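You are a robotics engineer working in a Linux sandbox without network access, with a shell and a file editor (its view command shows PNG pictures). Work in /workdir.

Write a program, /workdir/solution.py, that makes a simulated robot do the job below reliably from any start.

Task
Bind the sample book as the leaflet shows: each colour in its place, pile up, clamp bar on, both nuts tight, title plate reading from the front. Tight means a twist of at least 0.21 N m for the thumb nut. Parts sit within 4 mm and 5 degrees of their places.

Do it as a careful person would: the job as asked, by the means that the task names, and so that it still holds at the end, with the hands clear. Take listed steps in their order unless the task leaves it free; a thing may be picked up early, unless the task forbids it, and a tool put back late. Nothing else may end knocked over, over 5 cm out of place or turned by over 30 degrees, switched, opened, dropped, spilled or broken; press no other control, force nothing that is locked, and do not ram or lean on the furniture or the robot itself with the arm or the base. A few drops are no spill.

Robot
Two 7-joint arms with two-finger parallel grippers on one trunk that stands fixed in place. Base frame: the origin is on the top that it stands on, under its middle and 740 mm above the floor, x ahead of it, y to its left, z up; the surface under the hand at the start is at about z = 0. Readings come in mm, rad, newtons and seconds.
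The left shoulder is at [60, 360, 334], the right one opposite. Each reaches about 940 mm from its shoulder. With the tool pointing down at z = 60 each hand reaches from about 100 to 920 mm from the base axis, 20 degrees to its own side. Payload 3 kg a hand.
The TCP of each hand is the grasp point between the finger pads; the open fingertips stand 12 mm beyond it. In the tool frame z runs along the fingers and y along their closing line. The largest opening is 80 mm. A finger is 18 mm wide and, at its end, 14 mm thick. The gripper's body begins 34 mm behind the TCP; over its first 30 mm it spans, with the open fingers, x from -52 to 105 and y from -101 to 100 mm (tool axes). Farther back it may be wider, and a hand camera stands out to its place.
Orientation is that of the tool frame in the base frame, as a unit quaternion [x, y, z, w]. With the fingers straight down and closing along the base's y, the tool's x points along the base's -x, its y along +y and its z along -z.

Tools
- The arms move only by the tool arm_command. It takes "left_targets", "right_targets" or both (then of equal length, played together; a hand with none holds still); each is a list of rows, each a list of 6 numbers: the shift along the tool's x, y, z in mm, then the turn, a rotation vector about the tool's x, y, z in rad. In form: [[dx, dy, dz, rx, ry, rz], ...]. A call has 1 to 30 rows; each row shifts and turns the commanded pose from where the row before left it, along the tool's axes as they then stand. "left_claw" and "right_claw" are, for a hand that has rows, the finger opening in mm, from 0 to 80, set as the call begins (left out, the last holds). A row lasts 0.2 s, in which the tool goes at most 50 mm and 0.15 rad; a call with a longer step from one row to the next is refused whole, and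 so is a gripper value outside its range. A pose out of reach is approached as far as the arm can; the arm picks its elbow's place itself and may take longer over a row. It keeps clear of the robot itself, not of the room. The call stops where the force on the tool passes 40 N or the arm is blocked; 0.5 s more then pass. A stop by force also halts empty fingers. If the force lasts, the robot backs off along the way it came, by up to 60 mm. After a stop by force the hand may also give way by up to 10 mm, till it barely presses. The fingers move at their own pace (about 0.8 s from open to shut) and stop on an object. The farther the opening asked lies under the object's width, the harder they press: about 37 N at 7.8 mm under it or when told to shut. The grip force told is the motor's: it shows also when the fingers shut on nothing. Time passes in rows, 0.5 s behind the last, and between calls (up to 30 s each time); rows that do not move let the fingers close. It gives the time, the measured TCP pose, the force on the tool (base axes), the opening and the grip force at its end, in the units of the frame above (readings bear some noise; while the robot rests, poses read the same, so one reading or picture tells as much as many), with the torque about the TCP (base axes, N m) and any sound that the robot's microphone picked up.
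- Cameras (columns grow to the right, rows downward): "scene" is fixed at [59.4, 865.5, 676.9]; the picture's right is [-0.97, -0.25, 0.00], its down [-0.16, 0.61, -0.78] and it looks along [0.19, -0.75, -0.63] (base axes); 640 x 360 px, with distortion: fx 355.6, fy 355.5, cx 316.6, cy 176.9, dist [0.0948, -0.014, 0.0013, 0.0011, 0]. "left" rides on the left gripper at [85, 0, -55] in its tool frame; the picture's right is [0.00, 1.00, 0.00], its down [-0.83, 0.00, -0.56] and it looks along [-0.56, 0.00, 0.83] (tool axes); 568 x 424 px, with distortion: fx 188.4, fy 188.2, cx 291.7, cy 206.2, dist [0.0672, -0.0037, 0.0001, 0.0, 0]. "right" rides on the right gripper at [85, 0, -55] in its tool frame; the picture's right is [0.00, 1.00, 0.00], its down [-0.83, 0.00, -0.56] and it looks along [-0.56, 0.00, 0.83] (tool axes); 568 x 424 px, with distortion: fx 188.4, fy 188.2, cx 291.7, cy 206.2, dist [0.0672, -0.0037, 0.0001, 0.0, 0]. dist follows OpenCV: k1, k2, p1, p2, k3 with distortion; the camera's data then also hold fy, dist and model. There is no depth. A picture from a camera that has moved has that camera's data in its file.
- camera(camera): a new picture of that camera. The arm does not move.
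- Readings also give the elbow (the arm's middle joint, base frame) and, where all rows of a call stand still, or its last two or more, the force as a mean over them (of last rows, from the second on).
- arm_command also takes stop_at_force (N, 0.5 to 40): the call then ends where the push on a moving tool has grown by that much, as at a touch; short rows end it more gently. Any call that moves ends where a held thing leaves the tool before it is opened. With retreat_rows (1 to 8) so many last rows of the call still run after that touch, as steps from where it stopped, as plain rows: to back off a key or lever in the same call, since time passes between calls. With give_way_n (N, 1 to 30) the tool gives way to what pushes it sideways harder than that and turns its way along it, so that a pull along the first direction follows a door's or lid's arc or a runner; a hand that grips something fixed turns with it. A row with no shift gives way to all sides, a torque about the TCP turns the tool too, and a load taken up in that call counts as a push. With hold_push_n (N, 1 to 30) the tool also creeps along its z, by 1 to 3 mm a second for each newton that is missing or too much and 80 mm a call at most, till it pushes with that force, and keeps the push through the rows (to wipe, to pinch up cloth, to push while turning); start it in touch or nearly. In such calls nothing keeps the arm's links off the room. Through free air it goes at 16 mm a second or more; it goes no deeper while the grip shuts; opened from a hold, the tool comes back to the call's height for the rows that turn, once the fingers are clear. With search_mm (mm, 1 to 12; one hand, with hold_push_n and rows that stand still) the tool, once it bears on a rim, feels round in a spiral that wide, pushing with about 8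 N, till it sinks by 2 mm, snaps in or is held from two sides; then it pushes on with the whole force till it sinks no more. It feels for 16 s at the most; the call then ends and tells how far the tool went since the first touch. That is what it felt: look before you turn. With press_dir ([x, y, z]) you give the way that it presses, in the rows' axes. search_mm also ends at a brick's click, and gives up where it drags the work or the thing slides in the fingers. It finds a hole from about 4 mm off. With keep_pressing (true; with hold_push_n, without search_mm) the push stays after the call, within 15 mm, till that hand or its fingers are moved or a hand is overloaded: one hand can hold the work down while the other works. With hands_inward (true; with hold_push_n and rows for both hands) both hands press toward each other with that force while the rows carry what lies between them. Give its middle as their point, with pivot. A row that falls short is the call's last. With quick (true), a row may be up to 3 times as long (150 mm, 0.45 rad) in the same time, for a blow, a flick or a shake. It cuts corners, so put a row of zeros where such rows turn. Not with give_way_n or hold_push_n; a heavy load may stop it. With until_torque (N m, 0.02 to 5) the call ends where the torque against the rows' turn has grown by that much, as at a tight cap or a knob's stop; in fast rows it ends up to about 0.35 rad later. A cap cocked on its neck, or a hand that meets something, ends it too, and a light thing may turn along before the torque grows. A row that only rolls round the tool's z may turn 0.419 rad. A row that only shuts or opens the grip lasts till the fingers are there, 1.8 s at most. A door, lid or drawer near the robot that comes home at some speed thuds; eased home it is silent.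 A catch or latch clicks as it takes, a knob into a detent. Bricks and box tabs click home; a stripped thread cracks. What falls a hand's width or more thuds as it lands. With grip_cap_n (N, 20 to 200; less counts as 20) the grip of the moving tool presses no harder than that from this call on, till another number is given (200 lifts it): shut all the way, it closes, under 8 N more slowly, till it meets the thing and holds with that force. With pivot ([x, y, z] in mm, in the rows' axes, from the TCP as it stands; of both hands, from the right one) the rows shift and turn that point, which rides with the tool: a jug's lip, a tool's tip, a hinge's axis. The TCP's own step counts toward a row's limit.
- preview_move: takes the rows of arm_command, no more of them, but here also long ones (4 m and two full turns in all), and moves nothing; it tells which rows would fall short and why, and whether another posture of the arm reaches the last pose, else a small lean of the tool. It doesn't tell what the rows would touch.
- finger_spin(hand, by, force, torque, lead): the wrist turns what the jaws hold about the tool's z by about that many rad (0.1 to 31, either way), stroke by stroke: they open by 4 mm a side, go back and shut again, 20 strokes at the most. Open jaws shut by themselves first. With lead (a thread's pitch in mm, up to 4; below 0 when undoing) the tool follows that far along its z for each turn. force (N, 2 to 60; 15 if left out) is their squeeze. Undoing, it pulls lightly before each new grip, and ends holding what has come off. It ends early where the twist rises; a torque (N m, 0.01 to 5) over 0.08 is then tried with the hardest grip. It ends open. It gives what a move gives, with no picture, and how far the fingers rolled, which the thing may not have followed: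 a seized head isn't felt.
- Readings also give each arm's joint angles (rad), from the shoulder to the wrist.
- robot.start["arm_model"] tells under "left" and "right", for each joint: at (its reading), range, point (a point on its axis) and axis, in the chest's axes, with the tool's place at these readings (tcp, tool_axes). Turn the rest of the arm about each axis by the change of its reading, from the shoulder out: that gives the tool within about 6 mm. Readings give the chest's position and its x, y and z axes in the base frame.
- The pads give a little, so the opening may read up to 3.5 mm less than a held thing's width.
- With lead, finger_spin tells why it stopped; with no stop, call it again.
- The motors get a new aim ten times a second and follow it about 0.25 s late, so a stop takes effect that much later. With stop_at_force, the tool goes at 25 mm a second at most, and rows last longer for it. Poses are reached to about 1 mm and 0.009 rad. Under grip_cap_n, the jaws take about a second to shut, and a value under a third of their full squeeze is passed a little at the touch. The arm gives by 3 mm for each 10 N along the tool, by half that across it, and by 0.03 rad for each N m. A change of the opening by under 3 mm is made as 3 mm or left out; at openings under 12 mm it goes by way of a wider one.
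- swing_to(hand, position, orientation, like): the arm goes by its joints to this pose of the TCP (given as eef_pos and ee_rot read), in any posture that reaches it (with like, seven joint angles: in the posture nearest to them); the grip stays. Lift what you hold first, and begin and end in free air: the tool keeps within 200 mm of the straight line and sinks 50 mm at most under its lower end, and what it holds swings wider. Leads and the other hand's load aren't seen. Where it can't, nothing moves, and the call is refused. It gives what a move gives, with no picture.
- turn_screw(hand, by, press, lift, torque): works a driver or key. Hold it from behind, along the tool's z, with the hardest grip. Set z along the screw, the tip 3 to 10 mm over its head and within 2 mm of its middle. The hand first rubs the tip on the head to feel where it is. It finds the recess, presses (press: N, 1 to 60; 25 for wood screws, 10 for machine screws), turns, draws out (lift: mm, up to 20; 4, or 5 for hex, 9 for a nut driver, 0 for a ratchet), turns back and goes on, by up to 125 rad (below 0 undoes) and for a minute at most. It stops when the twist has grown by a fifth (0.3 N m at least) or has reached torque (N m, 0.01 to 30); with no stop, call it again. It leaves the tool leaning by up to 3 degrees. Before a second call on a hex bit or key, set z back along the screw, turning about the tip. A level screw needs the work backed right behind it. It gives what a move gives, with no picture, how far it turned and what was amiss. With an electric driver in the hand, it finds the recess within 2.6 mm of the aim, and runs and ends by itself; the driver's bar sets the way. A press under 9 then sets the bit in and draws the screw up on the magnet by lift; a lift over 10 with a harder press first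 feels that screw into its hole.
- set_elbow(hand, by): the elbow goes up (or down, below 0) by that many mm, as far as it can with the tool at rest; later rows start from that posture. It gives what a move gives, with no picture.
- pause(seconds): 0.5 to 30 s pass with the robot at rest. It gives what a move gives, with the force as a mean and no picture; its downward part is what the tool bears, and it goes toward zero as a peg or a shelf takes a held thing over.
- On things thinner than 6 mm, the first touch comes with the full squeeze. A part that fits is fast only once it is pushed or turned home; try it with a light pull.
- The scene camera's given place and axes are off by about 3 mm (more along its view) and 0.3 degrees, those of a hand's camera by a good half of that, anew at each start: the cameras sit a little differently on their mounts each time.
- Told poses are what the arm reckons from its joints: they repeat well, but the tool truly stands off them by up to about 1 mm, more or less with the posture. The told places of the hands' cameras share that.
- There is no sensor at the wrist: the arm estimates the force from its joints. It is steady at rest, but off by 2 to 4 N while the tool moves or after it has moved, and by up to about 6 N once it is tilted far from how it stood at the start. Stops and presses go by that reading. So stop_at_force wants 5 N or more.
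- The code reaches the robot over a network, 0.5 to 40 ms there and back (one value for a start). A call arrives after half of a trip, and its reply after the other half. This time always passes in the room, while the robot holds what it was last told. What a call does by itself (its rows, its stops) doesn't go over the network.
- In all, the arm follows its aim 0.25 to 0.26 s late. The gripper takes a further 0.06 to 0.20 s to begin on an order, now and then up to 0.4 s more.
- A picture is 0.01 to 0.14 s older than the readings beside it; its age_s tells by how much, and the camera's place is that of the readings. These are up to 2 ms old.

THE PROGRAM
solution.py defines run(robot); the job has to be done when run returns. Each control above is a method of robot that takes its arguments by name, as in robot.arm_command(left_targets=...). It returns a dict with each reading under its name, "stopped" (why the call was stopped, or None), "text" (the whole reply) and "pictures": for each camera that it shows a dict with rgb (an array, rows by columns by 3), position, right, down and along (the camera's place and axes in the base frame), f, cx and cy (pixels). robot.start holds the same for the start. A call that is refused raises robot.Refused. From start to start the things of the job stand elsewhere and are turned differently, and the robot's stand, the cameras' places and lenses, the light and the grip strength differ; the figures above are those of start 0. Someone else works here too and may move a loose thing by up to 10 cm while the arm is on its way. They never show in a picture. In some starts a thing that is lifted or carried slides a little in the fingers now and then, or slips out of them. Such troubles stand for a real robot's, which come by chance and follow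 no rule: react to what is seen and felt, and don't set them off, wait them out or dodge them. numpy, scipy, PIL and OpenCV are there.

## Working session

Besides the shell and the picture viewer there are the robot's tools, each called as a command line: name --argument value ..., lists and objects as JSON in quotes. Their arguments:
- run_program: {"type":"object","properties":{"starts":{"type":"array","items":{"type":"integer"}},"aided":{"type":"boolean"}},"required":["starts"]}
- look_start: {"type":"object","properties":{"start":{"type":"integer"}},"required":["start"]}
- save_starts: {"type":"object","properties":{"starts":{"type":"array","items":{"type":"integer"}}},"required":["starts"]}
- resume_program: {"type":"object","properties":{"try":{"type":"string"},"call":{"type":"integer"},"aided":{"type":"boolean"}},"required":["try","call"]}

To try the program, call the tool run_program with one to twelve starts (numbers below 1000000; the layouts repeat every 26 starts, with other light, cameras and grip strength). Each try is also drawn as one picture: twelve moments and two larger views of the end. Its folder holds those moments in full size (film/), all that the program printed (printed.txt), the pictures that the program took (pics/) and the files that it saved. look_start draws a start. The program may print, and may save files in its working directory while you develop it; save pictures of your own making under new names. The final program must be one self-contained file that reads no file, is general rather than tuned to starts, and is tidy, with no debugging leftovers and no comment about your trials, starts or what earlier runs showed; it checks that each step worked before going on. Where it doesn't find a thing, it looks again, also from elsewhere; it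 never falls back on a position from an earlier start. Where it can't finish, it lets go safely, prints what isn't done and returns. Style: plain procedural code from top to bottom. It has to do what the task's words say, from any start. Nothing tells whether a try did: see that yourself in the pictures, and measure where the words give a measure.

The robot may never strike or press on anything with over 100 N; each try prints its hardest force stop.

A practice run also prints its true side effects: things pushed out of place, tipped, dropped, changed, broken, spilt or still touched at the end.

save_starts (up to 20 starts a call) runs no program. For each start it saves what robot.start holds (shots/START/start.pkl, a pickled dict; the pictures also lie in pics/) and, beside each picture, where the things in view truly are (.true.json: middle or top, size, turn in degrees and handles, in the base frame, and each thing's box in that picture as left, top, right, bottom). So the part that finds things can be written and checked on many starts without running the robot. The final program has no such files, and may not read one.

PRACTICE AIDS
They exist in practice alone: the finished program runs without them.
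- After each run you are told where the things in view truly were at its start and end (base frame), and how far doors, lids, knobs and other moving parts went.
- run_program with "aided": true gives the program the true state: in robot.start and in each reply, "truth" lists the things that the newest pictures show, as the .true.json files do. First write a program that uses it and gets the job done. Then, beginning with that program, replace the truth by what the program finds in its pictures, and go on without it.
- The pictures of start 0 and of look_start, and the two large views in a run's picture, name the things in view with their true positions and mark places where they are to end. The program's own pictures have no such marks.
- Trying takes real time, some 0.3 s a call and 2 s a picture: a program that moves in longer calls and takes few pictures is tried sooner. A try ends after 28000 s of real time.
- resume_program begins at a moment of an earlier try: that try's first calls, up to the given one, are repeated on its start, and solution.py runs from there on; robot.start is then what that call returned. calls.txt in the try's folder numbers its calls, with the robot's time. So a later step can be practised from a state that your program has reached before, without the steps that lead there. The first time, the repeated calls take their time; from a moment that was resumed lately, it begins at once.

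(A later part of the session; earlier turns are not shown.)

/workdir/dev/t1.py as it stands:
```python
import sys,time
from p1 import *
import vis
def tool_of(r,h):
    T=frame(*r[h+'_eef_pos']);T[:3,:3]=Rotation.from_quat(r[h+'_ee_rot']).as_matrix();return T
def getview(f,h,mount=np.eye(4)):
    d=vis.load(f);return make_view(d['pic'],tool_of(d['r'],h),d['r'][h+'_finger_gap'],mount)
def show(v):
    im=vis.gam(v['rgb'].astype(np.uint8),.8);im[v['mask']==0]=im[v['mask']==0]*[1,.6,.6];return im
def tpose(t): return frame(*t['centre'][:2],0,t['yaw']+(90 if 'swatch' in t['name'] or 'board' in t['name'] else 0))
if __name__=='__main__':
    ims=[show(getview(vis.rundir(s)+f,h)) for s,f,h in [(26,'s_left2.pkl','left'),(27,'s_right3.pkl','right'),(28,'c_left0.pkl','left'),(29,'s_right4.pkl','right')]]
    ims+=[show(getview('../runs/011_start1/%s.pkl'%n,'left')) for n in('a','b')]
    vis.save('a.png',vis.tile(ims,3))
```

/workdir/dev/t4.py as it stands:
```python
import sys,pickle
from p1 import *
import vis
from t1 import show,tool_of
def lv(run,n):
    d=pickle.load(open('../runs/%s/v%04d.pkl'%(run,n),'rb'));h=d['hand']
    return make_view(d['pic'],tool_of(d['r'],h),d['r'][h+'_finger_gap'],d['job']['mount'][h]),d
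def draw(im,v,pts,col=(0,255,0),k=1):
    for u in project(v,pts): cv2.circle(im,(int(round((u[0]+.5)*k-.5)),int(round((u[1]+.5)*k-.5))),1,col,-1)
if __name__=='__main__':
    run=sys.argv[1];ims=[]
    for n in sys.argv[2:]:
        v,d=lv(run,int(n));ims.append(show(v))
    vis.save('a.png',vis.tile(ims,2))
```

run_program --starts '[108,99,101,109,113,119,120,125,126,129,111,104]' --aided true

```text
start 108: the program ran to its end; ended at 1175 s after 804 calls; force stops 0; side effects: none; picture: runs/034_start108/film.png
truly, at the start (base frame, mm): grey swatch middle [370.0, -178.0, 5.0], turned -82.0 degrees; brown swatch middle [415.0, 146.0, 5.0], turned -87.0 degrees; red swatch middle [510.0, 256.0, 5.0], turned -91.0 degrees; blue swatch middle [426.0, -272.0, 5.0], turned -89.0 degrees; beige swatch middle [259.0, -493.0, 5.0], turned -79.0 degrees; orange swatch middle [481.0, 391.0, 5.0], turned -167.0 degrees; green swatch middle [47.0, -184.0, 5.0], turned 69.0 degrees; purple swatch middle [368.0, 391.0, 5.0], turned -164.0 degrees; yellow swatch middle [472.0, -417.0, 5.0], turned 20.0 degrees; clamp bar middle [428.0, 490.0, 5.0], turned -179.0 degrees; title plate middle [432.0, -535.0, 7.0], turned -121.0 degrees; thumb nut middle [280.0, -270.0, 8.0], turned -21.0 degrees; leaflet middle [629.0, -15.0, 133.0], turned -90.0 degrees; sample board middle [340.0, -15.0, 39.0], turned -90.0 degrees
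truly, at the end (base frame, mm): grey swatch middle [359.0, 31.0, 16.0], turned -90.0 degrees; brown swatch middle [359.0, -56.0, 16.0], turned -90.0 degrees; red swatch middle [371.0, 31.0, 24.0], turned -90.0 degrees; blue swatch middle [370.0, -56.0, 24.0], turned -90.0 degrees; beige swatch middle [381.0, 30.0, 33.0], turned -90.0 degrees; orange swatch middle [380.0, -55.0, 33.0], turned -91.0 degrees; green swatch middle [392.0, 31.0, 42.0], turned -90.0 degrees; purple swatch middle [391.0, -55.0, 42.0], turned -91.0 degrees; black swatch middle [403.0, 30.0, 51.0], turned -90.0 degrees; yellow swatch middle [402.0, -55.0, 51.0], turned -91.0 degrees; clamp bar middle [427.0, -13.0, 61.0], turned 90.0 degrees; title plate middle [253.0, -12.0, 18.0], turned -90.0 degrees; thumb nut middle [428.0, 44.0, 73.0], turned -69.0 degrees; thumb nut middle [427.0, -70.0, 73.0], turned 24.0 degrees
truly, parts that move: kit box inner wall turns from 90 (shut) to 0 (open) degrees: -0 at the start, -0 to -0 on the way, -0 at the end; kit box front wall turns from 90 (shut) to 0 (open) degrees: -0 at the start, -0 to -0 on the way, -0 at the end
The sample book is bound.

start 99: the program ran to its end; ended at 1131 s after 765 calls; force stops 0; side effects: none; picture: runs/034_start99/film.png
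truly, at the start (base frame, mm): grey swatch middle [386.0, -10.0, 5.0], turned -61.0 degrees; brown swatch middle [385.0, 347.0, 5.0], turned -96.0 degrees; red swatch middle [438.0, 440.0, 5.0], turned -90.0 degrees; blue swatch middle [635.0, -148.0, 5.0], turned -124.0 degrees; beige swatch middle [450.0, -294.0, 5.0], turned 107.0 degrees; orange swatch middle [456.0, 545.0, 5.0], turned -59.0 degrees; green swatch middle [220.0, -171.0, 5.0], turned -163.0 degrees; purple swatch middle [230.0, 385.0, 5.0], turned -163.0 degrees; black swatch middle [324.0, 528.0, 5.0], turned -60.0 degrees; yellow swatch middle [172.0, 29.0, 5.0], turned -23.0 degrees; clamp bar middle [397.0, 723.0, 5.0], turned -97.0 degrees; title plate middle [375.0, -201.0, 7.0], turned -6.0 degrees; thumb nut middle [224.0, 523.0, 8.0], turned 87.0 degrees; thumb nut middle [316.0, -119.0, 8.0], turned -141.0 degrees; leaflet middle [629.0, 185.0, 133.0], turned -90.0 degrees; sample board middle [340.0, 185.0, 39.0], turned -90.0 degrees
truly, at the end (base frame, mm): grey swatch middle [358.0, 227.0, 16.0], turned -90.0 degrees; brown swatch middle [360.0, 142.0, 16.0], turned -90.0 degrees; red swatch middle [369.0, 228.0, 24.0], turned -90.0 degrees; blue swatch middle [371.0, 142.0, 24.0], turned -90.0 degrees; beige swatch middle [380.0, 228.0, 33.0], turned -90.0 degrees; orange swatch middle [381.0, 142.0, 33.0], turned -90.0 degrees; green swatch middle [391.0, 228.0, 42.0], turned -90.0 degrees; purple swatch middle [391.0, 142.0, 42.0], turned -90.0 degrees; black swatch middle [402.0, 228.0, 51.0], turned -90.0 degrees; yellow swatch middle [402.0, 142.0, 51.0], turned -90.0 degrees; clamp bar middle [427.0, 185.0, 61.0], turned 90.0 degrees; title plate middle [253.0, 184.0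, 18.0], turned -90.0 degrees; thumb nut middle [427.0, 127.0, 73.0], turned -1.0 degrees; thumb nut middle [427.0, 241.0, 73.0], turned 140.0 degrees
The sample book is bound.

start 101: the program ran to its end; ended at 1177 s after 786 calls; force stops 0; side effects: none; picture: runs/034_start101/film.png
truly, at the start (base frame, mm): grey swatch middle [412.0, -81.0, 5.0], turned -102.0 degrees; brown swatch middle [375.0, 249.0, 5.0], turned 101.0 degrees; red swatch middle [401.0, 357.0, 5.0], turned -78.0 degrees; blue swatch middle [546.0, -197.0, 5.0], turned -83.0 degrees; beige swatch middle [455.0, -426.0, 5.0], turned 57.0 degrees; orange swatch middle [644.0, 451.0, 5.0], turned -131.0 degrees; purple swatch middle [159.0, 449.0, 5.0], turned 10.0 degrees; yellow swatch middle [116.0, -48.0, 5.0], turned 101.0 degrees; clamp bar middle [370.0, 584.0, 5.0], turned -64.0 degrees; title plate middle [362.0, -334.0, 7.0], turned 5.0 degrees; thumb nut middle [284.0, 402.0, 8.0], turned -124.0 degrees; thumb nut middle [379.0, -250.0, 8.0], turned -126.0 degrees; leaflet middle [625.0, 76.0, 133.0], turned -90.0 degrees; sample board middle [340.0, 85.0, 39.0], turned -90.0 degrees
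truly, at the end (base frame, mm): grey swatch middle [357.0, 127.0, 16.0], turned -90.0 degrees; brown swatch middle [357.0, 40.0, 16.0], turned -90.0 degrees; red swatch middle [367.0, 127.0, 24.0], turned -90.0 degrees; blue swatch middle [368.0, 41.0, 24.0], turned -90.0 degrees; beige swatch middle [378.0, 126.0, 33.0], turned -90.0 degrees; orange swatch middle [378.0, 41.0, 33.0], turned -90.0 degrees; green swatch middle [389.0, 126.0, 42.0], turned -90.0 degrees; purple swatch middle [389.0, 41.0, 42.0], turned -90.0 degrees; black swatch middle [400.0, 126.0, 51.0], turned -90.0 degrees; yellow swatch middle [400.0, 40.0, 51.0], turned -90.0 degrees; clamp bar middle [424.0, 83.0, 61.0], turned 91.0 degrees; title plate middle [250.0, 83.0, 18.0], turned -90.0 degrees; thumb nut middle [425.0, 141.0, 73.0], turned -172.0 degrees; thumb nut middle [425.0, 27.0, 73.0], turned -170.0 degrees
The sample book is bound.

start 109: the program ran to its end; ended at 1164 s after 740 calls; force stops 0; side effects: none; picture: runs/034_start109/film.png
truly, at the start (base frame, mm): grey swatch middle [381.0, -119.0, 5.0], turned -81.0 degrees; brown swatch middle [403.0, 205.0, 5.0], turned -95.0 degrees; red swatch middle [459.0, 302.0, 5.0], turned -86.0 degrees; blue swatch middle [339.0, -225.0, 5.0], turned -75.0 degrees; beige swatch middle [592.0, -254.0, 5.0], turned -107.0 degrees; orange swatch middle [375.0, 419.0, 5.0], turned -127.0 degrees; green swatch middle [214.0, -120.0, 5.0], turned -93.0 degrees; purple swatch middle [257.0, 375.0, 5.0], turned -166.0 degrees; black swatch middle [132.0, 184.0, 5.0], turned -158.0 degrees; yellow swatch middle [134.0, 14.0, 5.0], turned -46.0 degrees; clamp bar middle [380.0, 560.0, 5.0], turned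 -10.0 degrees; title plate middle [262.0, -374.0, 7.0], turned 179.0 degrees; thumb nut middle [337.0, 281.0, 8.0], turned 83.0 degrees; thumb nut middle [213.0, -283.0, 8.0], turned -163.0 degrees; leaflet middle [626.0, 33.0, 133.0], turned -90.0 degrees; sample board middle [340.0, 35.0, 39.0], turned -90.0 degrees
truly, at the end (base frame, mm): grey swatch middle [360.0, 76.0, 16.0], turned -90.0 degrees; brown swatch middle [359.0, -10.0, 16.0], turned -90.0 degrees; red swatch middle [371.0, 76.0, 24.0], turned -90.0 degrees; blue swatch middle [370.0, -10.0, 24.0], turned -90.0 degrees; beige swatch middle [382.0, 76.0, 33.0], turned -90.0 degrees; orange swatch middle [381.0, -10.0, 33.0], turned -90.0 degrees; green swatch middle [393.0, 76.0, 42.0], turned -90.0 degrees; purple swatch middle [392.0, -10.0, 42.0], turned -90.0 degrees; black swatch middle [404.0, 77.0, 51.0], turned -90.0 degrees; yellow swatch middle [404.0, -10.0, 51.0], turned -91.0 degrees; clamp bar middle [428.0, 32.0, 61.0], turned -90.0 degrees; title plate middle [254.0, 34.0, 18.0], turned -90.0 degrees; thumb nut middle [428.0, -24.0, 73.0], turned -13.0 degrees; thumb nut middle [429.0, 90.0, 73.0], turned -53.0 degrees
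The sample book is bound.

start 113: the program ran to its end; ended at 1504 s after 959 calls; force stops 0; side effects: none; picture: runs/034_start113/film.png
truly, at the start (base frame, mm): grey swatch middle [430.0, -87.0, 5.0], turned -87.0 degrees; brown swatch middle [404.0, 248.0, 5.0], turned -100.0 degrees; red swatch middle [438.0, 342.0, 5.0], turned -85.0 degrees; blue swatch middle [424.0, -170.0, 5.0], turned -92.0 degrees; beige swatch middle [563.0, -321.0, 5.0], turned 5.0 degrees; orange swatch middle [469.0, 461.0, 5.0], turned -62.0 degrees; green swatch middle [179.0, -224.0, 5.0], turned 60.0 degrees; purple swatch middle [198.0, 341.0, 5.0], turned -23.0 degrees; black swatch middle [293.0, 477.0, 5.0], turned 117.0 degrees; yellow swatch middle [287.0, -125.0, 5.0], turned -177.0 degrees; clamp bar middle [274.0, 582.0, 5.0], turned 172.0 degrees; title plate middle [304.0, -346.0, 7.0], turned -68.0 degrees; thumb nut middle [276.0, 305.0, 8.0], turned -172.0 degrees; thumb nut middle [385.0, -235.0, 8.0], turned 0.0 degrees; leaflet middle [629.0, 85.0, 133.0], turned -90.0 degrees; sample board middle [340.0, 85.0, 39.0], turned -90.0 degrees
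truly, at the end (base frame, mm): grey swatch middle [358.0, 129.0, 16.0], turned -90.0 degrees; brown swatch middle [360.0, 42.0, 16.0], turned -89.0 degrees; red swatch middle [369.0, 129.0, 24.0], turned -90.0 degrees; blue swatch middle [369.0, 42.0, 24.0], turned -89.0 degrees; beige swatch middle [380.0, 128.0, 33.0], turned -90.0 degrees; orange swatch middle [380.0, 43.0, 33.0], turned -89.0 degrees; green swatch middle [391.0, 129.0, 42.0], turned -90.0 degrees; purple swatch middle [391.0, 43.0, 42.0], turned -89.0 degrees; black swatch middle [401.0, 128.0, 51.0], turned -90.0 degrees; yellow swatch middle [403.0, 43.0, 51.0], turned -89.0 degrees; clamp bar middle [426.0, 86.0, 61.0], turned 91.0 degrees; title plate middle [412.0, -71.0, 7.0], turned -49.0 degrees; thumb nut middle [426.0, 143.0, 73.0], turned 81.0 degrees; thumb nut middle [427.0, 29.0, 73.0], turned -53.0 degrees
Not done: title plate is not in.

start 119: the program ran to its end; ended at 1284 s after 826 calls; force stops 0; side effects: none; picture: runs/034_start119/film.png
truly, at the start (base frame, mm): grey swatch middle [396.0, -80.0, 5.0], turned -99.0 degrees; brown swatch middle [331.0, 282.0, 5.0], turned -83.0 degrees; red swatch middle [317.0, 586.0, 5.0], turned 98.0 degrees; blue swatch middle [436.0, -169.0, 5.0], turned -87.0 degrees; beige swatch middle [601.0, -316.0, 5.0], turned -122.0 degrees; orange swatch middle [544.0, 496.0, 5.0], turned 20.0 degrees; green swatch middle [200.0, -246.0, 5.0], turned -89.0 degrees; purple swatch middle [539.0, 315.0, 5.0], turned -83.0 degrees; black swatch middle [127.0, 145.0, 5.0], turned 125.0 degrees; yellow swatch middle [131.0, -39.0, 5.0], turned 87.0 degrees; clamp bar middle [350.0, 510.0, 5.0], turned 0.0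 degrees; title plate middle [246.0, -379.0, 7.0], turned -73.0 degrees; thumb nut middle [265.0, 410.0, 8.0], turned 51.0 degrees; thumb nut middle [332.0, -182.0, 8.0], turned 109.0 degrees; leaflet middle [623.0, 43.0, 133.0], turned -91.0 degrees; sample board middle [340.0, 85.0, 39.0], turned -90.0 degrees
truly, at the end (base frame, mm): grey swatch middle [361.0, 128.0, 16.0], turned -92.0 degrees; brown swatch middle [359.0, 41.0, 16.0], turned -91.0 degrees; red swatch middle [371.0, 127.0, 24.0], turned -91.0 degrees; blue swatch middle [370.0, 40.0, 24.0], turned -91.0 degrees; beige swatch middle [381.0, 126.0, 33.0], turned -91.0 degrees; orange swatch middle [381.0, 40.0, 33.0], turned -91.0 degrees; green swatch middle [392.0, 127.0, 42.0], turned -91.0 degrees; purple swatch middle [392.0, 39.0, 42.0], turned -91.0 degrees; black swatch middle [404.0, 126.0, 51.0], turned -91.0 degrees; yellow swatch middle [402.0, 40.0, 51.0], turned -91.0 degrees; clamp bar middle [427.0, 83.0, 61.0], turned -91.0 degrees; title plate middle [253.0, 85.0, 18.0], turned -91.0 degrees; thumb nut middle [426.0, 25.0, 73.0], turned 31.0 degrees; thumb nut middle [428.0, 139.0, 73.0], turned 31.0 degrees; green packet middle [220.0, 898.0, 9.0], turned -93.0 degrees; pink tin middle [310.0, 898.0, 9.0], turned -90.0 degrees
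truly, parts that move: kit box inner wall turns from 90 (shut) to 0 (open) degrees: -0 at the start, -0 to -0 on the way, -0 at the end
The sample book is bound.

start 120: the program ran to its end; ended at 1226 s after 1157 calls; force stops 0; side effects: none; picture: runs/034_start120/film.png
truly, at the start (base frame, mm): grey swatch middle [380.0, -80.0, 5.0], turned -95.0 degrees; brown swatch middle [432.0, 259.0, 5.0], turned -88.0 degrees; red swatch middle [397.0, 342.0, 5.0], turned -82.0 degrees; blue swatch middle [425.0, -164.0, 5.0], turned -87.0 degrees; beige swatch middle [519.0, -326.0, 5.0], turned -109.0 degrees; orange swatch middle [360.0, 432.0, 5.0], turned -99.0 degrees; purple swatch middle [196.0, 481.0, 5.0], turned 93.0 degrees; black swatch middle [265.0, 246.0, 5.0], turned 66.0 degrees; clamp bar middle [359.0, 549.0, 5.0], turned 26.0 degrees; title plate middle [338.0, -353.0, 7.0], turned -73.0 degrees; thumb nut middle [262.0, 380.0, 8.0], turned -148.0 degrees; thumb nut middle [386.0, -234.0, 8.0], turned -30.0 degrees; leaflet middle [629.0, 85.0, 133.0], turned -90.0 degrees; sample board middle [340.0, 85.0, 39.0], turned -90.0 degrees
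truly, at the end (base frame, mm): grey swatch middle [360.0, 128.0, 16.0], turned -90.0 degrees; brown swatch middle [361.0, 43.0, 16.0], turned -90.0 degrees; red swatch middle [370.0, 129.0, 24.0], turned -90.0 degrees; blue swatch middle [371.0, 42.0, 24.0], turned -90.0 degrees; beige swatch middle [381.0, 128.0, 33.0], turned -90.0 degrees; orange swatch middle [382.0, 42.0, 33.0], turned -89.0 degrees; green swatch middle [393.0, 128.0, 42.0], turned -90.0 degrees; purple swatch middle [393.0, 43.0, 42.0], turned -90.0 degrees; black swatch middle [403.0, 128.0, 51.0], turned -90.0 degrees; yellow swatch middle [404.0, 42.0, 51.0], turned -90.0 degrees; clamp bar middle [428.0, 85.0, 61.0], turned -90.0 degrees; title plate middle [253.0, 84.0, 18.0], turned -90.0 degrees; thumb nut middle [428.0, 142.0, 73.0], turned 154.0 degrees; thumb nut middle [428.0, 28.0, 73.0], turned -81.0 degrees
truly, parts that move: kit box inner wall turns from 90 (shut) to 0 (open) degrees: -0 at the start, -0 to -0 on the way, -0 at the end
The sample book is bound.

start 125: the program ran to its end; ended at 1202 s after 782 calls; force stops 0; side effects: none; picture: runs/034_start125/film.png
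truly, at the start (base frame, mm): grey swatch middle [386.0, -10.0, 5.0], turned -61.0 degrees; brown swatch middle [385.0, 347.0, 5.0], turned -96.0 degrees; red swatch middle [438.0, 440.0, 5.0], turned -90.0 degrees; blue swatch middle [635.0, -148.0, 5.0], turned -124.0 degrees; beige swatch middle [450.0, -294.0, 5.0], turned 107.0 degrees; orange swatch middle [456.0, 545.0, 5.0], turned -59.0 degrees; purple swatch middle [230.0, 385.0, 5.0], turned -163.0 degrees; black swatch middle [324.0, 528.0, 5.0], turned -60.0 degrees; yellow swatch middle [172.0, 29.0, 5.0], turned -23.0 degrees; clamp bar middle [397.0, 723.0, 5.0], turned -97.0 degrees; title plate middle [375.0, -201.0, 7.0], turned -6.0 degrees; thumb nut middle [224.0, 523.0, 8.0], turned 87.0 degrees; thumb nut middle [316.0, -119.0, 8.0], turned -141.0 degrees; leaflet middle [629.0, 185.0, 133.0], turned -90.0 degrees; sample board middle [340.0, 185.0, 39.0], turned -90.0 degrees
truly, at the end (base frame, mm): grey swatch middle [357.0, 228.0, 16.0], turned -89.0 degrees; brown swatch middle [358.0, 143.0, 16.0], turned -89.0 degrees; red swatch middle [367.0, 229.0, 24.0], turned -90.0 degrees; blue swatch middle [368.0, 142.0, 24.0], turned -89.0 degrees; beige swatch middle [379.0, 230.0, 33.0], turned -90.0 degrees; orange swatch middle [379.0, 143.0, 33.0], turned -89.0 degrees; green swatch middle [390.0, 229.0, 42.0], turned -90.0 degrees; purple swatch middle [390.0, 142.0, 42.0], turned -89.0 degrees; black swatch middle [400.0, 230.0, 51.0], turned -90.0 degrees; yellow swatch middle [401.0, 143.0, 51.0], turned -89.0 degrees; clamp bar middle [425.0, 185.0, 61.0], turned 91.0 degrees; title plate middle [252.0, 185.0, 18.0], turned -89.0 degrees; thumb nut middle [425.0, 243.0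, 73.0], turned 20.0 degrees; thumb nut middle [426.0, 129.0, 73.0], turned 138.0 degrees
The sample book is bound.

start 126: the program ran to its end; ended at 1138 s after 969 calls; force stops 0; side effects: none; picture: runs/034_start126/film.png
truly, at the start (base frame, mm): grey swatch middle [371.0, -64.0, 5.0], turned -90.0 degrees; brown swatch middle [427.0, 247.0, 5.0], turned -87.0 degrees; red swatch middle [420.0, 353.0, 5.0], turned 69.0 degrees; blue swatch middle [378.0, -138.0, 5.0], turned -89.0 degrees; beige swatch middle [343.0, -359.0, 5.0], turned -109.0 degrees; orange swatch middle [484.0, 530.0, 5.0], turned 173.0 degrees; green swatch middle [210.0, -242.0, 5.0], turned 62.0 degrees; purple swatch middle [350.0, 605.0, 5.0], turned -131.0 degrees; black swatch middle [151.0, 176.0, 5.0], turned -79.0 degrees; yellow swatch middle [106.0, 57.0, 5.0], turned -155.0 degrees; clamp bar middle [336.0, 487.0, 5.0], turned 2.0 degrees; title plate middle [467.0, -384.0, 7.0], turned -60.0 degrees; leaflet middle [625.0, 69.0, 133.0], turned -90.0 degrees; sample board middle [340.0, 85.0, 39.0], turned -90.0 degrees
truly, at the end (base frame, mm): grey swatch middle [359.0, 127.0, 16.0], turned -90.0 degrees; brown swatch middle [359.0, 42.0, 16.0], turned -90.0 degrees; red swatch middle [370.0, 128.0, 24.0], turned -90.0 degrees; blue swatch middle [370.0, 42.0, 24.0], turned -90.0 degrees; beige swatch middle [381.0, 128.0, 33.0], turned -90.0 degrees; orange swatch middle [381.0, 43.0, 33.0], turned -90.0 degrees; green swatch middle [392.0, 128.0, 42.0], turned -90.0 degrees; purple swatch middle [392.0, 42.0, 42.0], turned -90.0 degrees; black swatch middle [403.0, 128.0, 51.0], turned -90.0 degrees; yellow swatch middle [403.0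, 42.0, 51.0], turned -90.0 degrees; clamp bar middle [428.0, 85.0, 61.0], turned -90.0 degrees; title plate middle [253.0, 85.0, 18.0], turned -91.0 degrees; thumb nut middle [428.0, 141.0, 73.0], turned 116.0 degrees; thumb nut middle [427.0, 27.0, 73.0], turned 111.0 degrees; blue packet middle [130.0, 898.0, 9.0], turned -88.0 degrees; kit box inner wall middle [240.0, 1002.0, 2.0], turned to -0.0 degrees (shut 90.0, open 0.0)
truly, parts that move: kit box inner wall turns from 90 (shut) to 0 (open) degrees: -0 at the start, -0 to -0 on the way, -0 at the end
The sample book is bound.

start 129: the program ran to its end; ended at 1247 s after 770 calls; force stops 0; side effects: none; picture: runs/034_start129/film.png
truly, at the start (base frame, mm): grey swatch middle [413.0, 27.0, 5.0], turned -80.0 degrees; brown swatch middle [400.0, 407.0, 5.0], turned -87.0 degrees; red swatch middle [618.0, 482.0, 5.0], turned -71.0 degrees; blue swatch middle [463.0, -129.0, 5.0], turned 81.0 degrees; beige swatch middle [561.0, -245.0, 5.0], turned 79.0 degrees; orange swatch middle [440.0, 601.0, 5.0], turned 98.0 degrees; green swatch middle [155.0, -86.0, 5.0], turned -67.0 degrees; purple swatch middle [148.0, 479.0, 5.0], turned 16.0 degrees; black swatch middle [194.0, 353.0, 5.0], turned -78.0 degrees; yellow swatch middle [103.0, 94.0, 5.0], turned 137.0 degrees; clamp bar middle [451.0, 708.0, 5.0], turned -165.0 degrees; thumb nut middle [287.0, 585.0, 8.0], turned 150.0 degrees; leaflet middle [629.0, 185.0, 133.0], turned -90.0 degrees; sample board middle [340.0, 185.0, 39.0], turned -90.0 degrees
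truly, at the end (base frame, mm): grey swatch middle [359.0, 228.0, 16.0], turned -91.0 degrees; brown swatch middle [358.0, 141.0, 16.0], turned -91.0 degrees; red swatch middle [371.0, 228.0, 24.0], turned -91.0 degrees; blue swatch middle [369.0, 142.0, 24.0], turned -91.0 degrees; beige swatch middle [381.0, 228.0, 33.0], turned -91.0 degrees; orange swatch middle [380.0, 141.0, 33.0], turned -91.0 degrees; green swatch middle [392.0, 227.0, 42.0], turned -91.0 degrees; purple swatch middle [391.0, 141.0, 42.0], turned -91.0 degrees; black swatch middle [403.0, 227.0, 51.0], turned -91.0 degrees; yellow swatch middle [403.0, 140.0, 51.0], turned -91.0 degrees; clamp bar middle [427.0, 184.0, 61.0], turned 89.0 degrees; title plate middle [253.0, 185.0, 18.0], turned -91.0 degrees; thumb nut middle [428.0, 240.0, 73.0], turned 81.0 degrees; thumb nut middle [426.0, 126.0, 73.0], turned -7.0 degrees; green packet middle [220.0, 998.0, 9.0], turned -93.0 degrees; pink tin middle [310.0, 998.0, 9.0], turned -90.0 degrees
The sample book is bound.

start 111: the program ran to its end; ended at 1155 s after 773 calls; force stops 0; side effects: none; picture: runs/034_start111/film.png
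truly, at the start (base frame, mm): grey swatch middle [385.0, -210.0, 5.0], turned -106.0 degrees; brown swatch middle [416.0, 141.0, 5.0], turned -79.0 degrees; red swatch middle [470.0, 278.0, 5.0], turned -115.0 degrees; blue swatch middle [392.0, -322.0, 5.0], turned -83.0 degrees; beige swatch middle [627.0, -410.0, 5.0], turned -87.0 degrees; orange swatch middle [371.0, 503.0, 5.0], turned 104.0 degrees; green swatch middle [186.0, -223.0, 5.0], turned 123.0 degrees; purple swatch middle [92.0, 160.0, 5.0], turned 25.0 degrees; black swatch middle [135.0, 14.0, 5.0], turned 18.0 degrees; yellow swatch middle [171.0, -99.0, 5.0], turned -179.0 degrees; clamp bar middle [335.0, 427.0, 5.0], turned 0.0 degrees; title plate middle [404.0, -530.0, 7.0], turned -2.0 degrees; thumb nut middle [353.0, 343.0, 8.0], turned 85.0 degrees; thumb nut middle [307.0, -440.0, 8.0], turned -108.0 degrees; leaflet middle [629.0, -15.0, 133.0], turned -90.0 degrees
truly, at the end (base frame, mm): grey swatch middle [358.0, 29.0, 16.0], turned -90.0 degrees; brown swatch middle [359.0, -58.0, 16.0], turned -90.0 degrees; red swatch middle [369.0, 29.0, 24.0], turned -90.0 degrees; blue swatch middle [371.0, -58.0, 24.0], turned -90.0 degrees; beige swatch middle [381.0, 29.0, 33.0], turned -90.0 degrees; orange swatch middle [381.0, -57.0, 33.0], turned -90.0 degrees; green swatch middle [391.0, 29.0, 42.0], turned -90.0 degrees; purple swatch middle [393.0, -57.0, 42.0], turned -90.0 degrees; black swatch middle [402.0, 29.0, 51.0], turned -90.0 degrees; yellow swatch middle [403.0, -57.0, 51.0], turned -90.0 degrees; clamp bar middle [428.0, -14.0, 61.0], turned -90.0 degrees; title plate middle [253.0, -14.0, 18.0], turned -90.0 degrees; thumb nut middle [427.0, -72.0, 73.0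], turned -14.0 degrees; thumb nut middle [427.0, 42.0, 73.0], turned -128.0 degrees; kit box inner wall middle [240.0, 902.0, 2.0], turned to -0.0 degrees (shut 90.0, open 0.0); kit box front wall middle [240.0, 959.0, 2.0], turned to -0.0 degrees (shut 90.0, open 0.0)
truly, parts that move: kit box inner wall turns from 90 (shut) to 0 (open) degrees: -0 at the start, -0 to -0 on the way, -0 at the end; kit box front wall turns from 90 (shut) to 0 (open) degrees: -0 at the start, -0 to -0 on the way, -0 at the end
The sample book is bound.

start 104: the program ran to its end; ended at 1177 s after 840 calls; force stops 0; side effects: none; picture: runs/034_start104/film.png
truly, at the start (base frame, mm): grey swatch middle [432.0, -229.0, 5.0], turned 3.0 degrees; brown swatch middle [429.0, 148.0, 5.0], turned -90.0 degrees; red swatch middle [397.0, 499.0, 5.0], turned -98.0 degrees; blue swatch middle [340.0, -309.0, 5.0], turned -175.0 degrees; beige swatch middle [554.0, -339.0, 5.0], turned -152.0 degrees; orange swatch middle [467.0, 328.0, 5.0], turned -89.0 degrees; green swatch middle [148.0, -101.0, 5.0], turned -80.0 degrees; purple swatch middle [109.0, 46.0, 5.0], turned -36.0 degrees; black swatch middle [440.0, 241.0, 5.0], turned -71.0 degrees; yellow swatch middle [221.0, -203.0, 5.0], turned -34.0 degrees; clamp bar middle [348.0, 398.0, 5.0], turned -6.0 degrees; title plate middle [365.0, -505.0, 7.0], turned 125.0 degrees; thumb nut middle [304.0, 232.0, 8.0], turned 94.0 degrees; thumb nut middle [225.0, -293.0, 8.0], turned 59.0 degrees; leaflet middle [629.0, -15.0, 133.0], turned -90.0 degrees; sample board middle [340.0, -15.0, 39.0], turned -90.0 degrees
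truly, at the end (base frame, mm): grey swatch middle [359.0, 29.0, 16.0], turned -90.0 degrees; brown swatch middle [360.0, -58.0, 16.0], turned -89.0 degrees; red swatch middle [369.0, 28.0, 24.0], turned -89.0 degrees; blue swatch middle [370.0, -58.0, 24.0], turned -89.0 degrees; beige swatch middle [380.0, 28.0, 33.0], turned -89.0 degrees; orange swatch middle [381.0, -58.0, 33.0], turned -89.0 degrees; green swatch middle [391.0, 28.0, 42.0], turned -89.0 degrees; purple swatch middle [393.0, -58.0, 42.0], turned -89.0 degrees; black swatch middle [402.0, 28.0, 51.0], turned -89.0 degrees; yellow swatch middle [403.0, -58.0, 51.0], turned -89.0 degrees; clamp bar middle [427.0, -14.0, 61.0], turned -89.0 degrees; title plate middle [252.0, -16.0, 18.0], turned -90.0 degrees; thumb nut middle [427.0, -71.0, 73.0], turned -4.0 degrees; thumb nut middle [426.0, 43.0, 73.0], turned -7.0 degrees; pink tin middle [310.0, 798.0, 9.0], turned -90.0 degrees; kit box inner wall middle [240.0, 902.0, 2.0], turned to -0.0 degrees (shut 90.0, open 0.0)
truly, parts that move: kit box inner wall turns from 90 (shut) to 0 (open) degrees: -0 at the start, -0 to -0 on the way, -0 at the end
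The sample book is bound.
```

```bash
cd /workdir; awk '/>fit_part title/{f=1} f' runs/034_start113/log.txt | cut -c1-200 | head -150
```

```text
>fit_part title plate #735
 >take title plate #735
  reach_for title plate False -> (left,[0.0 0.0 17.0 y-0.0 t-0.0],44,None)
  pic 741 left [304.5 -344.7 85.8 y-68.6 t0.1]
  see title plate True [304.2 -344.9 0.0 y-68.1 t0.0] truth (304.00,-346.00,7.00) -68.00 0
 take -> (left,[0.4 0.2 17.7 y0.1 t0.2])
 >put_in left title plate [0.4 0.2 17.7 y0.1 t0.2] #747
  !! #749 t1172 (406.90,-26.20,125.40) row 13 (left hand): the held thing left the tool 
  !! heard: thud
  travel FAILED left [340.1 109.5 115.7 y-90.1 t0.2]
  line_up left title plate [0.4 0.2 17.7 y0.1 t0.2] -> None
  >look_for title plate #752
   pic 757 right [407.8 -26.3 189.6 y43.9 t14.9]
   see title plate False  truth (412.00,-71.00,7.00) -49.00 180
   pic 760 right [406.4 -26.3 189.9 y133.7 t14.9]
   see title plate False  truth (412.00,-71.00,7.00) -49.00 180
   pic 763 right [406.7 -26.7 199.3 y-26.2 t15.0]
   see title plate False  truth (412.00,-71.00,7.00) -49.00 180
   pic 767 right [406.7 -25.8 288.6 y-156.1 t15.3]
   see title plate False  truth (412.00,-71.00,7.00) -49.00 180
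   pic 773 left [339.0 87.0 189.2 y-44.4 t14.8]
   see title plate False  truth (412.00,-71.00,7.00) -49.00 180
   pic 776 left [338.6 87.1 190.9 y-134.7 t15.1]
   see title plate False  truth (412.00,-71.00,7.00) -49.00 180
   pic 779 left [338.6 86.2 199.8 y25.6 t14.8]
   see title plate False  truth (412.00,-71.00,7.00) -49.00 180
   pic 783 left [340.3 86.5 290.1 y155.7 t14.7]
   see title plate False  truth (412.00,-71.00,7.00) -49.00 180
   pic 787 left [258.9 706.3 340.3 y60.3 t35.2]
   pic 790 left [449.2 516.1 340.2 y22.0 t30.0]
   pic 793 left [554.3 429.3 350.4 y7.9 t8.0]
   pic 796 left [449.2 203.1 338.0 y-21.8 t29.9]
   pic 799 left [256.0 -9.5 341.8 y-62.3 t29.8]
   pic 804 right [258.3 -706.3 339.6 y-60.0 t34.9]
   pic 807 right [449.6 -517.1 339.9 y-22.0 t30.1]
   pic 810 right [555.2 -429.8 350.1 y-7.9 t7.8]
   pic 813 right [450.0 -202.8 341.1 y21.6 t29.9]
   pic 816 right [255.6 9.6 340.6 y62.3 t29.8]
   pic 821 left [371.6 578.5 330.5 y-34.6 t24.9]
   pic 824 left [568.2 596.4 329.7 y-65.1 t25.1]
   pic 827 left [577.9 314.7 330.7 y-155.1 t30.0]
   pic 830 left [438.7 326.9 329.4 y-75.0 t24.8]
   pic 833 left [342.7 76.7 330.4 y-164.9 t25.1]
   pic 836 left [368.7 -7.9 329.8 y-30.0 t10.2]
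   pic 841 right [371.5 -578.4 330.6 y35.3 t25.1]
   pic 844 right [567.4 -596.1 330.1 y65.1 t24.9]
   pic 847 right [578.5 -315.0 330.0 y154.8 t30.2]
   pic 850 right [438.9 -327.2 330.4 y74.8 t25.2]
   pic 853 right [341.9 -76.8 331.2 y165.1 t25.0]
   pic 856 right [369.1 7.4 330.0 y29.9 t10.0]
  look_for -> False
 put_in -> None
 >look_for title plate #856
  pic 861 left [338.5 86.4 188.8 y-44.6 t15.0]
  see title plate False  truth (412.00,-71.00,7.00) -49.00 180
  pic 864 left [339.5 86.6 190.4 y-134.5 t15.2]
  see title plate False  truth (412.00,-71.00,7.00) -49.00 180
  pic 867 left [340.1 86.2 199.3 y26.0 t15.1]
  see title plate False  truth (412.00,-71.00,7.00) -49.00 180
  pic 871 left [339.0 87.5 289.3 y155.5 t15.1]
  see title plate False  truth (412.00,-71.00,7.00) -49.00 180
  pic 874 left [339.3 86.0 190.5 y-44.6 t15.1]
  see title plate False  truth (412.00,-71.00,7.00) -49.00 180
  pic 877 left [339.6 86.2 190.1 y-134.2 t14.7]
  see title plate False  truth (412.00,-71.00,7.00) -49.00 180
  pic 880 left [340.1 86.5 199.6 y25.6 t15.1]
  see title plate False  truth (412.00,-71.00,7.00) -49.00 180
  pic 884 left [337.7 86.0 289.3 y155.4 t15.5]
  see title plate False  truth (412.00,-71.00,7.00) -49.00 180
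  pic 888 left [260.5 706.5 339.5 y60.1 t35.5]
  pic 891 left [449.1 516.8 339.6 y21.9 t29.8]
  pic 894 left [555.4 429.1 349.7 y8.0 t7.9]
  pic 897 left [449.3 203.4 340.2 y-22.2 t30.1]
  pic 900 left [257.1 -11.4 341.0 y-61.9 t29.9]
  pic 905 right [259.5 -706.9 340.3 y-60.4 t35.0]
  pic 908 right [449.2 -516.6 340.2 y-22.2 t29.9]
  pic 911 right [554.6 -429.0 349.8 y-7.7 t8.1]
  pic 914 right [449.8 -203.3 339.8 y21.6 t29.9]
  pic 917 right [255.5 9.7 340.4 y62.3 t29.7]
  pic 922 left [371.3 577.9 329.9 y-35.1 t25.4]
  pic 925 left [567.4 596.9 330.6 y-65.0 t24.7]
  pic 928 left [577.7 315.2 329.6 y-155.0 t30.2]
  pic 931 left [438.4 326.4 330.1 y-75.1 t25.0]
  pic 934 left [343.2 76.6 330.7 y-164.7 t24.9]
  pic 937 left [369.2 -7.6 330.7 y-30.1 t10.1]
  pic 942 right [371.8 -578.6 329.4 y34.8 t25.3]
  pic 945 right [567.8 -595.6 330.5 y65.2 t25.0]
  pic 948 right [577.7 -315.0 331.0 y155.0 t29.6]
  pic 951 right [438.9 -327.0 329.4 y74.8 t24.8]
  pic 954 right [341.9 -77.4 330.4 y164.9 t24.7]
  pic 957 right [368.9 7.9 330.2 y30.1 t9.9]
 look_for -> False
fit_part -> False
cpu 151.57
```

```bash
cd /workdir; for r in runs/0{2[5-9],30,31,34}_*; do [ -f $r/log.txt ] && awk -v r=$r '/>fit_part/{p=$2" "$3} /left the tool/{print r, p, $4; w=1} /INJECTED/{print r, p, "INJ"; w=1} w&&/see .* truth|see .*nut/{print "      ", $0; w=0}' $r/log.txt | cut -c1-190; done
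```

```text
runs/026_start52 black swatch (404.70,110.30,125.90)
runs/026_start52 first nut (303.30,-120.20,103.00)
runs/026_start52 second nut (248.00,712.60,340.10)
runs/027_start57 purple swatch INJ
          see purple swatch True [293.8 97.5 30.5 y1.1 t18.8] truth (293.00,97.00,33.00) -90.00 17
runs/027_start57 green swatch INJ
          see green swatch True [388.7 -53.9 22.3 y-1.5 t42.5] truth (389.00,-57.00,24.00) -90.00 49
runs/027_start57 clamp bar INJ
          see clamp bar False  truth (316.00,141.00,25.00) -115.00 14
runs/027_start57 first nut INJ
          see first nut True [236.2 121.8 6.9 y0.0 t0.0] ((337.00,281.00,8.00),83.00,0) ((236.00,122.00,19.00),-15.00,0)
runs/027_start57 second nut INJ
          see second nut True [286.4 148.7 0.0 y6.6 t0.0] ((287.00,149.00,8.00),-20.00,180) ((428.00,-23.00,73.00),-132.00,0)
runs/027_start57 title plate INJ
          see title plate True [326.5 91.6 45.4 y-89.8 t8.2] truth (327.00,89.00,44.00) -90.00 0
runs/027_start58 purple swatch INJ
          see purple swatch True [240.8 179.0 10.3 y-1.2 t21.2] truth (240.00,181.00,16.00) -91.00 24
runs/027_start58 clamp bar INJ
          see clamp bar True [390.7 -37.4 33.5 y88.5 t23.3] truth (390.00,-39.00,38.00) -91.00 23
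runs/027_start58 first nut (386.50,412.70,75.20)
          see first nut True [407.9 368.6 0.0 y10.3 t0.0] ((407.00,369.00,8.00),-69.00,180) ((361.00,-279.00,8.00),18.00,0)
runs/027_start58 second nut INJ
          see second nut True [298.9 203.1 0.0 y-7.7 t0.0] ((429.00,26.00,73.00),-159.00,0) ((298.00,204.00,8.00),-75.00,180)
runs/027_start58 title plate (354.30,-415.90,53.70)
          see title plate True [352.1 -408.1 0.0 y-83.2 t0.0] truth (352.00,-408.00,7.00) -83.00 0
runs/027_start61 beige swatch (452.50,-211.20,124.80)
          see beige swatch True [457.8 -225.4 8.6 y166.0 t7.7] truth (459.00,-225.00,12.00) 77.00 8
runs/027_start61 black swatch INJ
          see black swatch True [304.6 19.4 29.1 y-0.9 t15.8] truth (303.00,19.00,34.00) -90.00 22
runs/027_start61 black swatch (317.30,86.30,113.50)
          see black swatch True [318.9 97.8 34.4 y-3.3 t18.5] truth (317.00,98.00,40.00) -93.00 22
runs/027_start61 clamp bar INJ
          see clamp bar True [329.0 -5.9 32.1 y-90.6 t21.1] truth (329.00,-9.00,34.00) 89.00 20
runs/027_start63 second nut (341.30,-304.10,66.70)
          see second nut True [346.0 -310.0 0.0 y0.0 t0.0] ((377.00,-22.00,73.00),75.00,0) ((344.00,-309.00,10.00),125.00,38)
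runs/027_start67 yellow swatch (157.20,-12.40,89.20)
          see yellow swatch True [144.2 -24.1 0.0 y159.7 t0.0] truth (145.00,-24.00,5.00) 70.00 0
runs/027_start69 red swatch INJ
          see red swatch True [285.0 68.4 24.5 y-0.3 t14.2] truth (284.00,68.00,30.00) -90.00 12
runs/027_start69 beige swatch INJ
          see beige swatch True [408.0 92.7 51.6 y3.3 t33.1] truth (408.00,91.00,57.00) -88.00 32
runs/027_start69 green swatch INJ
          see green swatch True [236.6 79.3 15.2 y-1.1 t19.3] truth (235.00,79.00,19.00) -91.00 18
runs/027_start69 yellow swatch INJ
          see yellow swatch True [287.5 -8.4 14.1 y2.1 t23.0] truth (288.00,-11.00,19.00) -88.00 33
runs/027_start69 black swatch INJ
          see black swatch True [347.5 187.1 7.9 y0.7 t14.5] truth (347.00,188.00,13.00) -89.00 18
runs/027_start69 second nut (429.60,144.60,81.60)
         see title plate True [382.2 -357.8 0.0 y-9.2 t0.0] truth (383.00,-358.00,7.00) -9.00 0
runs/027_start69 title plate INJ
          see title plate True [389.2 122.7 68.6 y-90.2 t15.1] truth (392.00,117.00,62.00) -92.00 0
runs/027_start73 orange swatch (455.50,544.60,84.00)
          see orange swatch True [456.1 544.8 0.0 y31.3 t0.0] truth (456.00,546.00,5.00) -59.00 0
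runs/027_start73 orange swatch (455.40,409.60,125.50)
          see orange swatch True [462.8 474.0 0.0 y26.2 t0.0] truth (463.00,475.00,5.00) -64.00 0
runs/027_start73 yellow swatch INJ
          see yellow swatch True [224.7 194.5 17.3 y-1.0 t19.4] truth (221.00,196.00,15.00) -91.00 16
runs/027_start73 first nut INJ
          see first nut True [291.5 144.9 32.1 y0.0 t0.0] ((224.00,523.00,8.00),87.00,0) ((294.00,146.00,29.00),167.00,16)
runs/027_start73 title plate (396.80,-115.70,95.00)
          see title plate False  truth (388.00,-161.00,7.00) -18.00 0
runs/027_start74 black swatch INJ
          see black swatch True [290.4 25.9 27.4 y0.6 t20.4] truth (289.00,28.00,31.00) -90.00 19
runs/027_start74 second nut INJ
          see second nut True [285.2 113.2 8.6 y0.0 t0.0] ((427.00,27.00,73.00),116.00,0) ((287.00,114.00,30.00),136.00,38)
runs/027_start75 blue swatch INJ
          see blue swatch True [355.1 -15.7 0.0 y-0.1 t0.0] truth (354.00,-17.00,13.00) -90.00 19
runs/027_start75 first nut (428.40,29.20,78.50)
         see first nut True [425.7 -11.8 57.7 y0.0 t0.0] ((284.00,402.00,8.00),-124.00,0) ((423.00,-9.00,73.00),170.00,0)
runs/027_start75 first nut (189.20,95.40,87.50)
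         see first nut True [280.5 101.2 63.5 y0.0 t0.0] ((284.00,402.00,8.00),-124.00,0) ((279.00,99.00,73.00),-107.00,0)
runs/027_start77 orange swatch INJ
          see orange swatch True [273.4 213.2 23.3 y0.2 t14.0] truth (273.00,213.00,27.00) -90.00 12
runs/027_start77 purple swatch INJ
          see purple swatch True [230.2 222.8 17.9 y-0.1 t18.3] truth (228.00,223.00,17.00) -90.00 15
runs/027_start77 green swatch INJ
          see green swatch True [249.6 147.7 17.2 y0.6 t9.2] truth (249.00,148.00,21.00) -89.00 7
runs/027_start77 clamp bar INJ
          see clamp bar True [311.2 226.2 29.4 y-90.3 t1.5] truth (312.00,226.00,34.00) 90.00 0
runs/027_start80 blue swatch INJ
          see blue swatch True [318.2 224.5 35.3 y3.2 t21.4] truth (320.00,222.00,25.00) -90.00 0
runs/027_start80 red swatch INJ
          see red swatch True [341.6 63.6 4.8 y-0.4 t10.3] truth (340.00,63.00,10.00) -90.00 12
runs/027_start80 orange swatch INJ
          see orange swatch True [305.4 183.5 29.2 y-0.0 t2.8] truth (305.00,184.00,34.00) -90.00 0
runs/027_start80 yellow swatch INJ
          see yellow swatch True [234.4 157.8 13.3 y-0.9 t23.5] truth (232.00,158.00,18.00) -91.00 22
runs/027_start80 clamp bar INJ
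          see clamp bar True [288.7 206.0 19.7 y-90.3 t3.6] truth (288.00,206.00,25.00) 90.00 0
runs/029_start3  (544.00,-476.20,64.80)
        see first nut True [510.9 -454.1 4.3 y-36.0 t38.0] ((242.00,308.00,8.00),144.00,0) ((513.00,-457.00,10.00),172.00,38)
runs/029_start3  (539.20,-441.70,64.90)
        see first nut True [539.8 -441.3 0.0 y-0.0 t0.0] ((242.00,308.00,8.00),144.00,0) ((539.00,-441.00,8.00),122.00,0)
runs/029_start4  (548.60,-490.40,36.30)
        see first nut True [546.4 -480.1 15.0 y-0.0 t-0.0] ((233.00,281.00,8.00),97.00,0) ((546.00,-480.00,8.00),-97.00,180)
runs/030_start91 yellow swatch (362.80,-440.70,91.90)
          see yellow swatch True [347.7 -460.7 0.0 y160.2 t0.0] truth (348.00,-460.00,12.00) 71.00 11
runs/031_start100 title plate (482.40,-259.90,125.20)
          see title plate True [479.5 -309.9 0.0 y-65.2 t0.0] truth (480.00,-309.00,7.00) -65.00 0
runs/031_start103 brown swatch (360.30,144.40,102.50)
          see brown swatch True [366.9 144.5 48.7 y5.7 t29.8] truth (366.00,144.00,53.00) -87.00 28
runs/031_start103 first nut (346.50,-2.80,93.00)
          see first nut True [338.5 -63.5 0.0 y-0.0 t0.0] ((287.00,585.00,8.00),150.00,0) ((339.00,-63.00,8.00),64.00,0)
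runs/031_start108 red swatch (509.30,256.60,75.90)
          see red swatch True [509.6 257.6 0.0 y-1.1 t0.0] truth (510.00,257.00,5.00) -91.00 0
runs/031_start108 orange swatch (469.00,204.90,125.50)
          see orange swatch True [480.9 252.1 0.0 y-62.8 t0.0] truth (481.00,252.00,5.00) -153.00 0
runs/031_start93 red swatch (425.70,221.90,104.50)
          see red swatch True [430.6 245.9 7.1 y56.2 t8.3] truth (431.00,246.00,10.00) -34.00 5
runs/031_start94 title plate (462.70,-255.90,124.60)
          see title plate True [448.8 -300.5 0.0 y-64.1 t0.0] truth (450.00,-300.00,7.00) -64.00 0
runs/031_start96 beige swatch (497.60,-328.20,75.10)
          see beige swatch True [497.2 -329.5 0.0 y153.5 t0.0] truth (497.00,-328.00,5.00) 64.00 0
runs/031_start99 blue swatch (375.90,-83.70,126.00)
          see blue swatch True [401.3 -107.3 0.0 y-26.0 t0.0] truth (402.00,-107.00,5.00) -116.00 0
runs/031_start99 orange swatch (318.80,185.50,110.70)
          see orange swatch True [317.0 184.7 28.2 y0.1 t3.1] truth (318.00,185.00,34.00) -90.00 0
runs/031_start99 green swatch (361.20,43.80,97.90)
          see green swatch True [366.4 -8.8 0.0 y-39.3 t0.0] truth (367.00,-9.00,5.00) -129.00 0
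runs/034_start104 beige swatch (333.70,-40.40,125.50)
          see beige swatch True [378.6 -62.7 59.4 y-9.2 t22.3] truth (378.00,-63.00,64.00) -100.00 22
runs/034_start104 first nut (303.10,231.40,67.40)
          see first nut True [303.8 232.2 0.0 y-0.0 t0.0] ((304.00,232.00,8.00),97.00,0) ((225.00,-293.00,8.00),59.00,0)
runs/034_start104 second nut (249.10,-177.40,84.80)
          see second nut True [303.7 -154.7 0.0 y-0.0 t0.0] ((427.00,-72.00,73.00),-5.00,0) ((304.00,-155.00,8.00),77.00,0)
runs/034_start109 beige swatch (302.40,7.80,119.70)
          see beige swatch True [306.8 -16.4 33.3 y-1.2 t18.4] truth (306.00,-15.00,37.00) -90.00 18
runs/034_start113 purple swatch (376.30,315.70,94.00)
          see purple swatch True [337.5 353.2 0.0 y40.6 t0.0] truth (338.00,352.00,5.00) -49.00 0
runs/034_start113 black swatch (389.80,201.70,105.80)
          see black swatch True [393.5 230.0 0.0 y63.8 t0.0] truth (394.00,229.00,5.00) -26.00 0
runs/034_start113 title plate (406.90,-26.20,125.40)
          see title plate False  truth (412.00,-71.00,7.00) -49.00 180
runs/034_start119 brown swatch (335.60,84.50,111.70)
          see brown swatch True [336.8 84.6 10.2 y0.8 t2.9] truth (336.00,85.00,18.00) -90.00 2
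runs/034_start119 purple swatch (496.90,309.90,59.70)
          see purple swatch True [538.3 314.4 0.0 y7.3 t0.0] truth (538.00,315.00,5.00) -83.00 0
runs/034_start119 yellow swatch (271.10,-13.00,94.70)
          see yellow swatch True [265.9 -23.2 13.6 y102.9 t19.5] truth (266.00,-25.00,15.00) 13.00 17
runs/034_start120 red swatch (359.30,158.30,125.00)
          see red swatch True [388.9 208.4 5.4 y3.0 t9.6] truth (389.00,209.00,10.00) -87.00 11
runs/034_start99 green swatch (362.50,20.20,95.30)
          see green swatch True [363.3 -34.0 0.0 y-44.4 t0.0] truth (364.00,-35.00,5.00) -134.00 0
runs/034_start99 first nut (298.20,598.50,85.00)
          see first nut True [258.2 557.9 0.0 y-0.0 t0.0] ((259.00,558.00,8.00),71.00,0) ((316.00,-119.00,8.00),-141.00,0)
```

```bash
cd /workdir/dev; OMP_NUM_THREADS=1 python3 t4.py 034_start113 757 760 763 767
```

```text
(no output)
```

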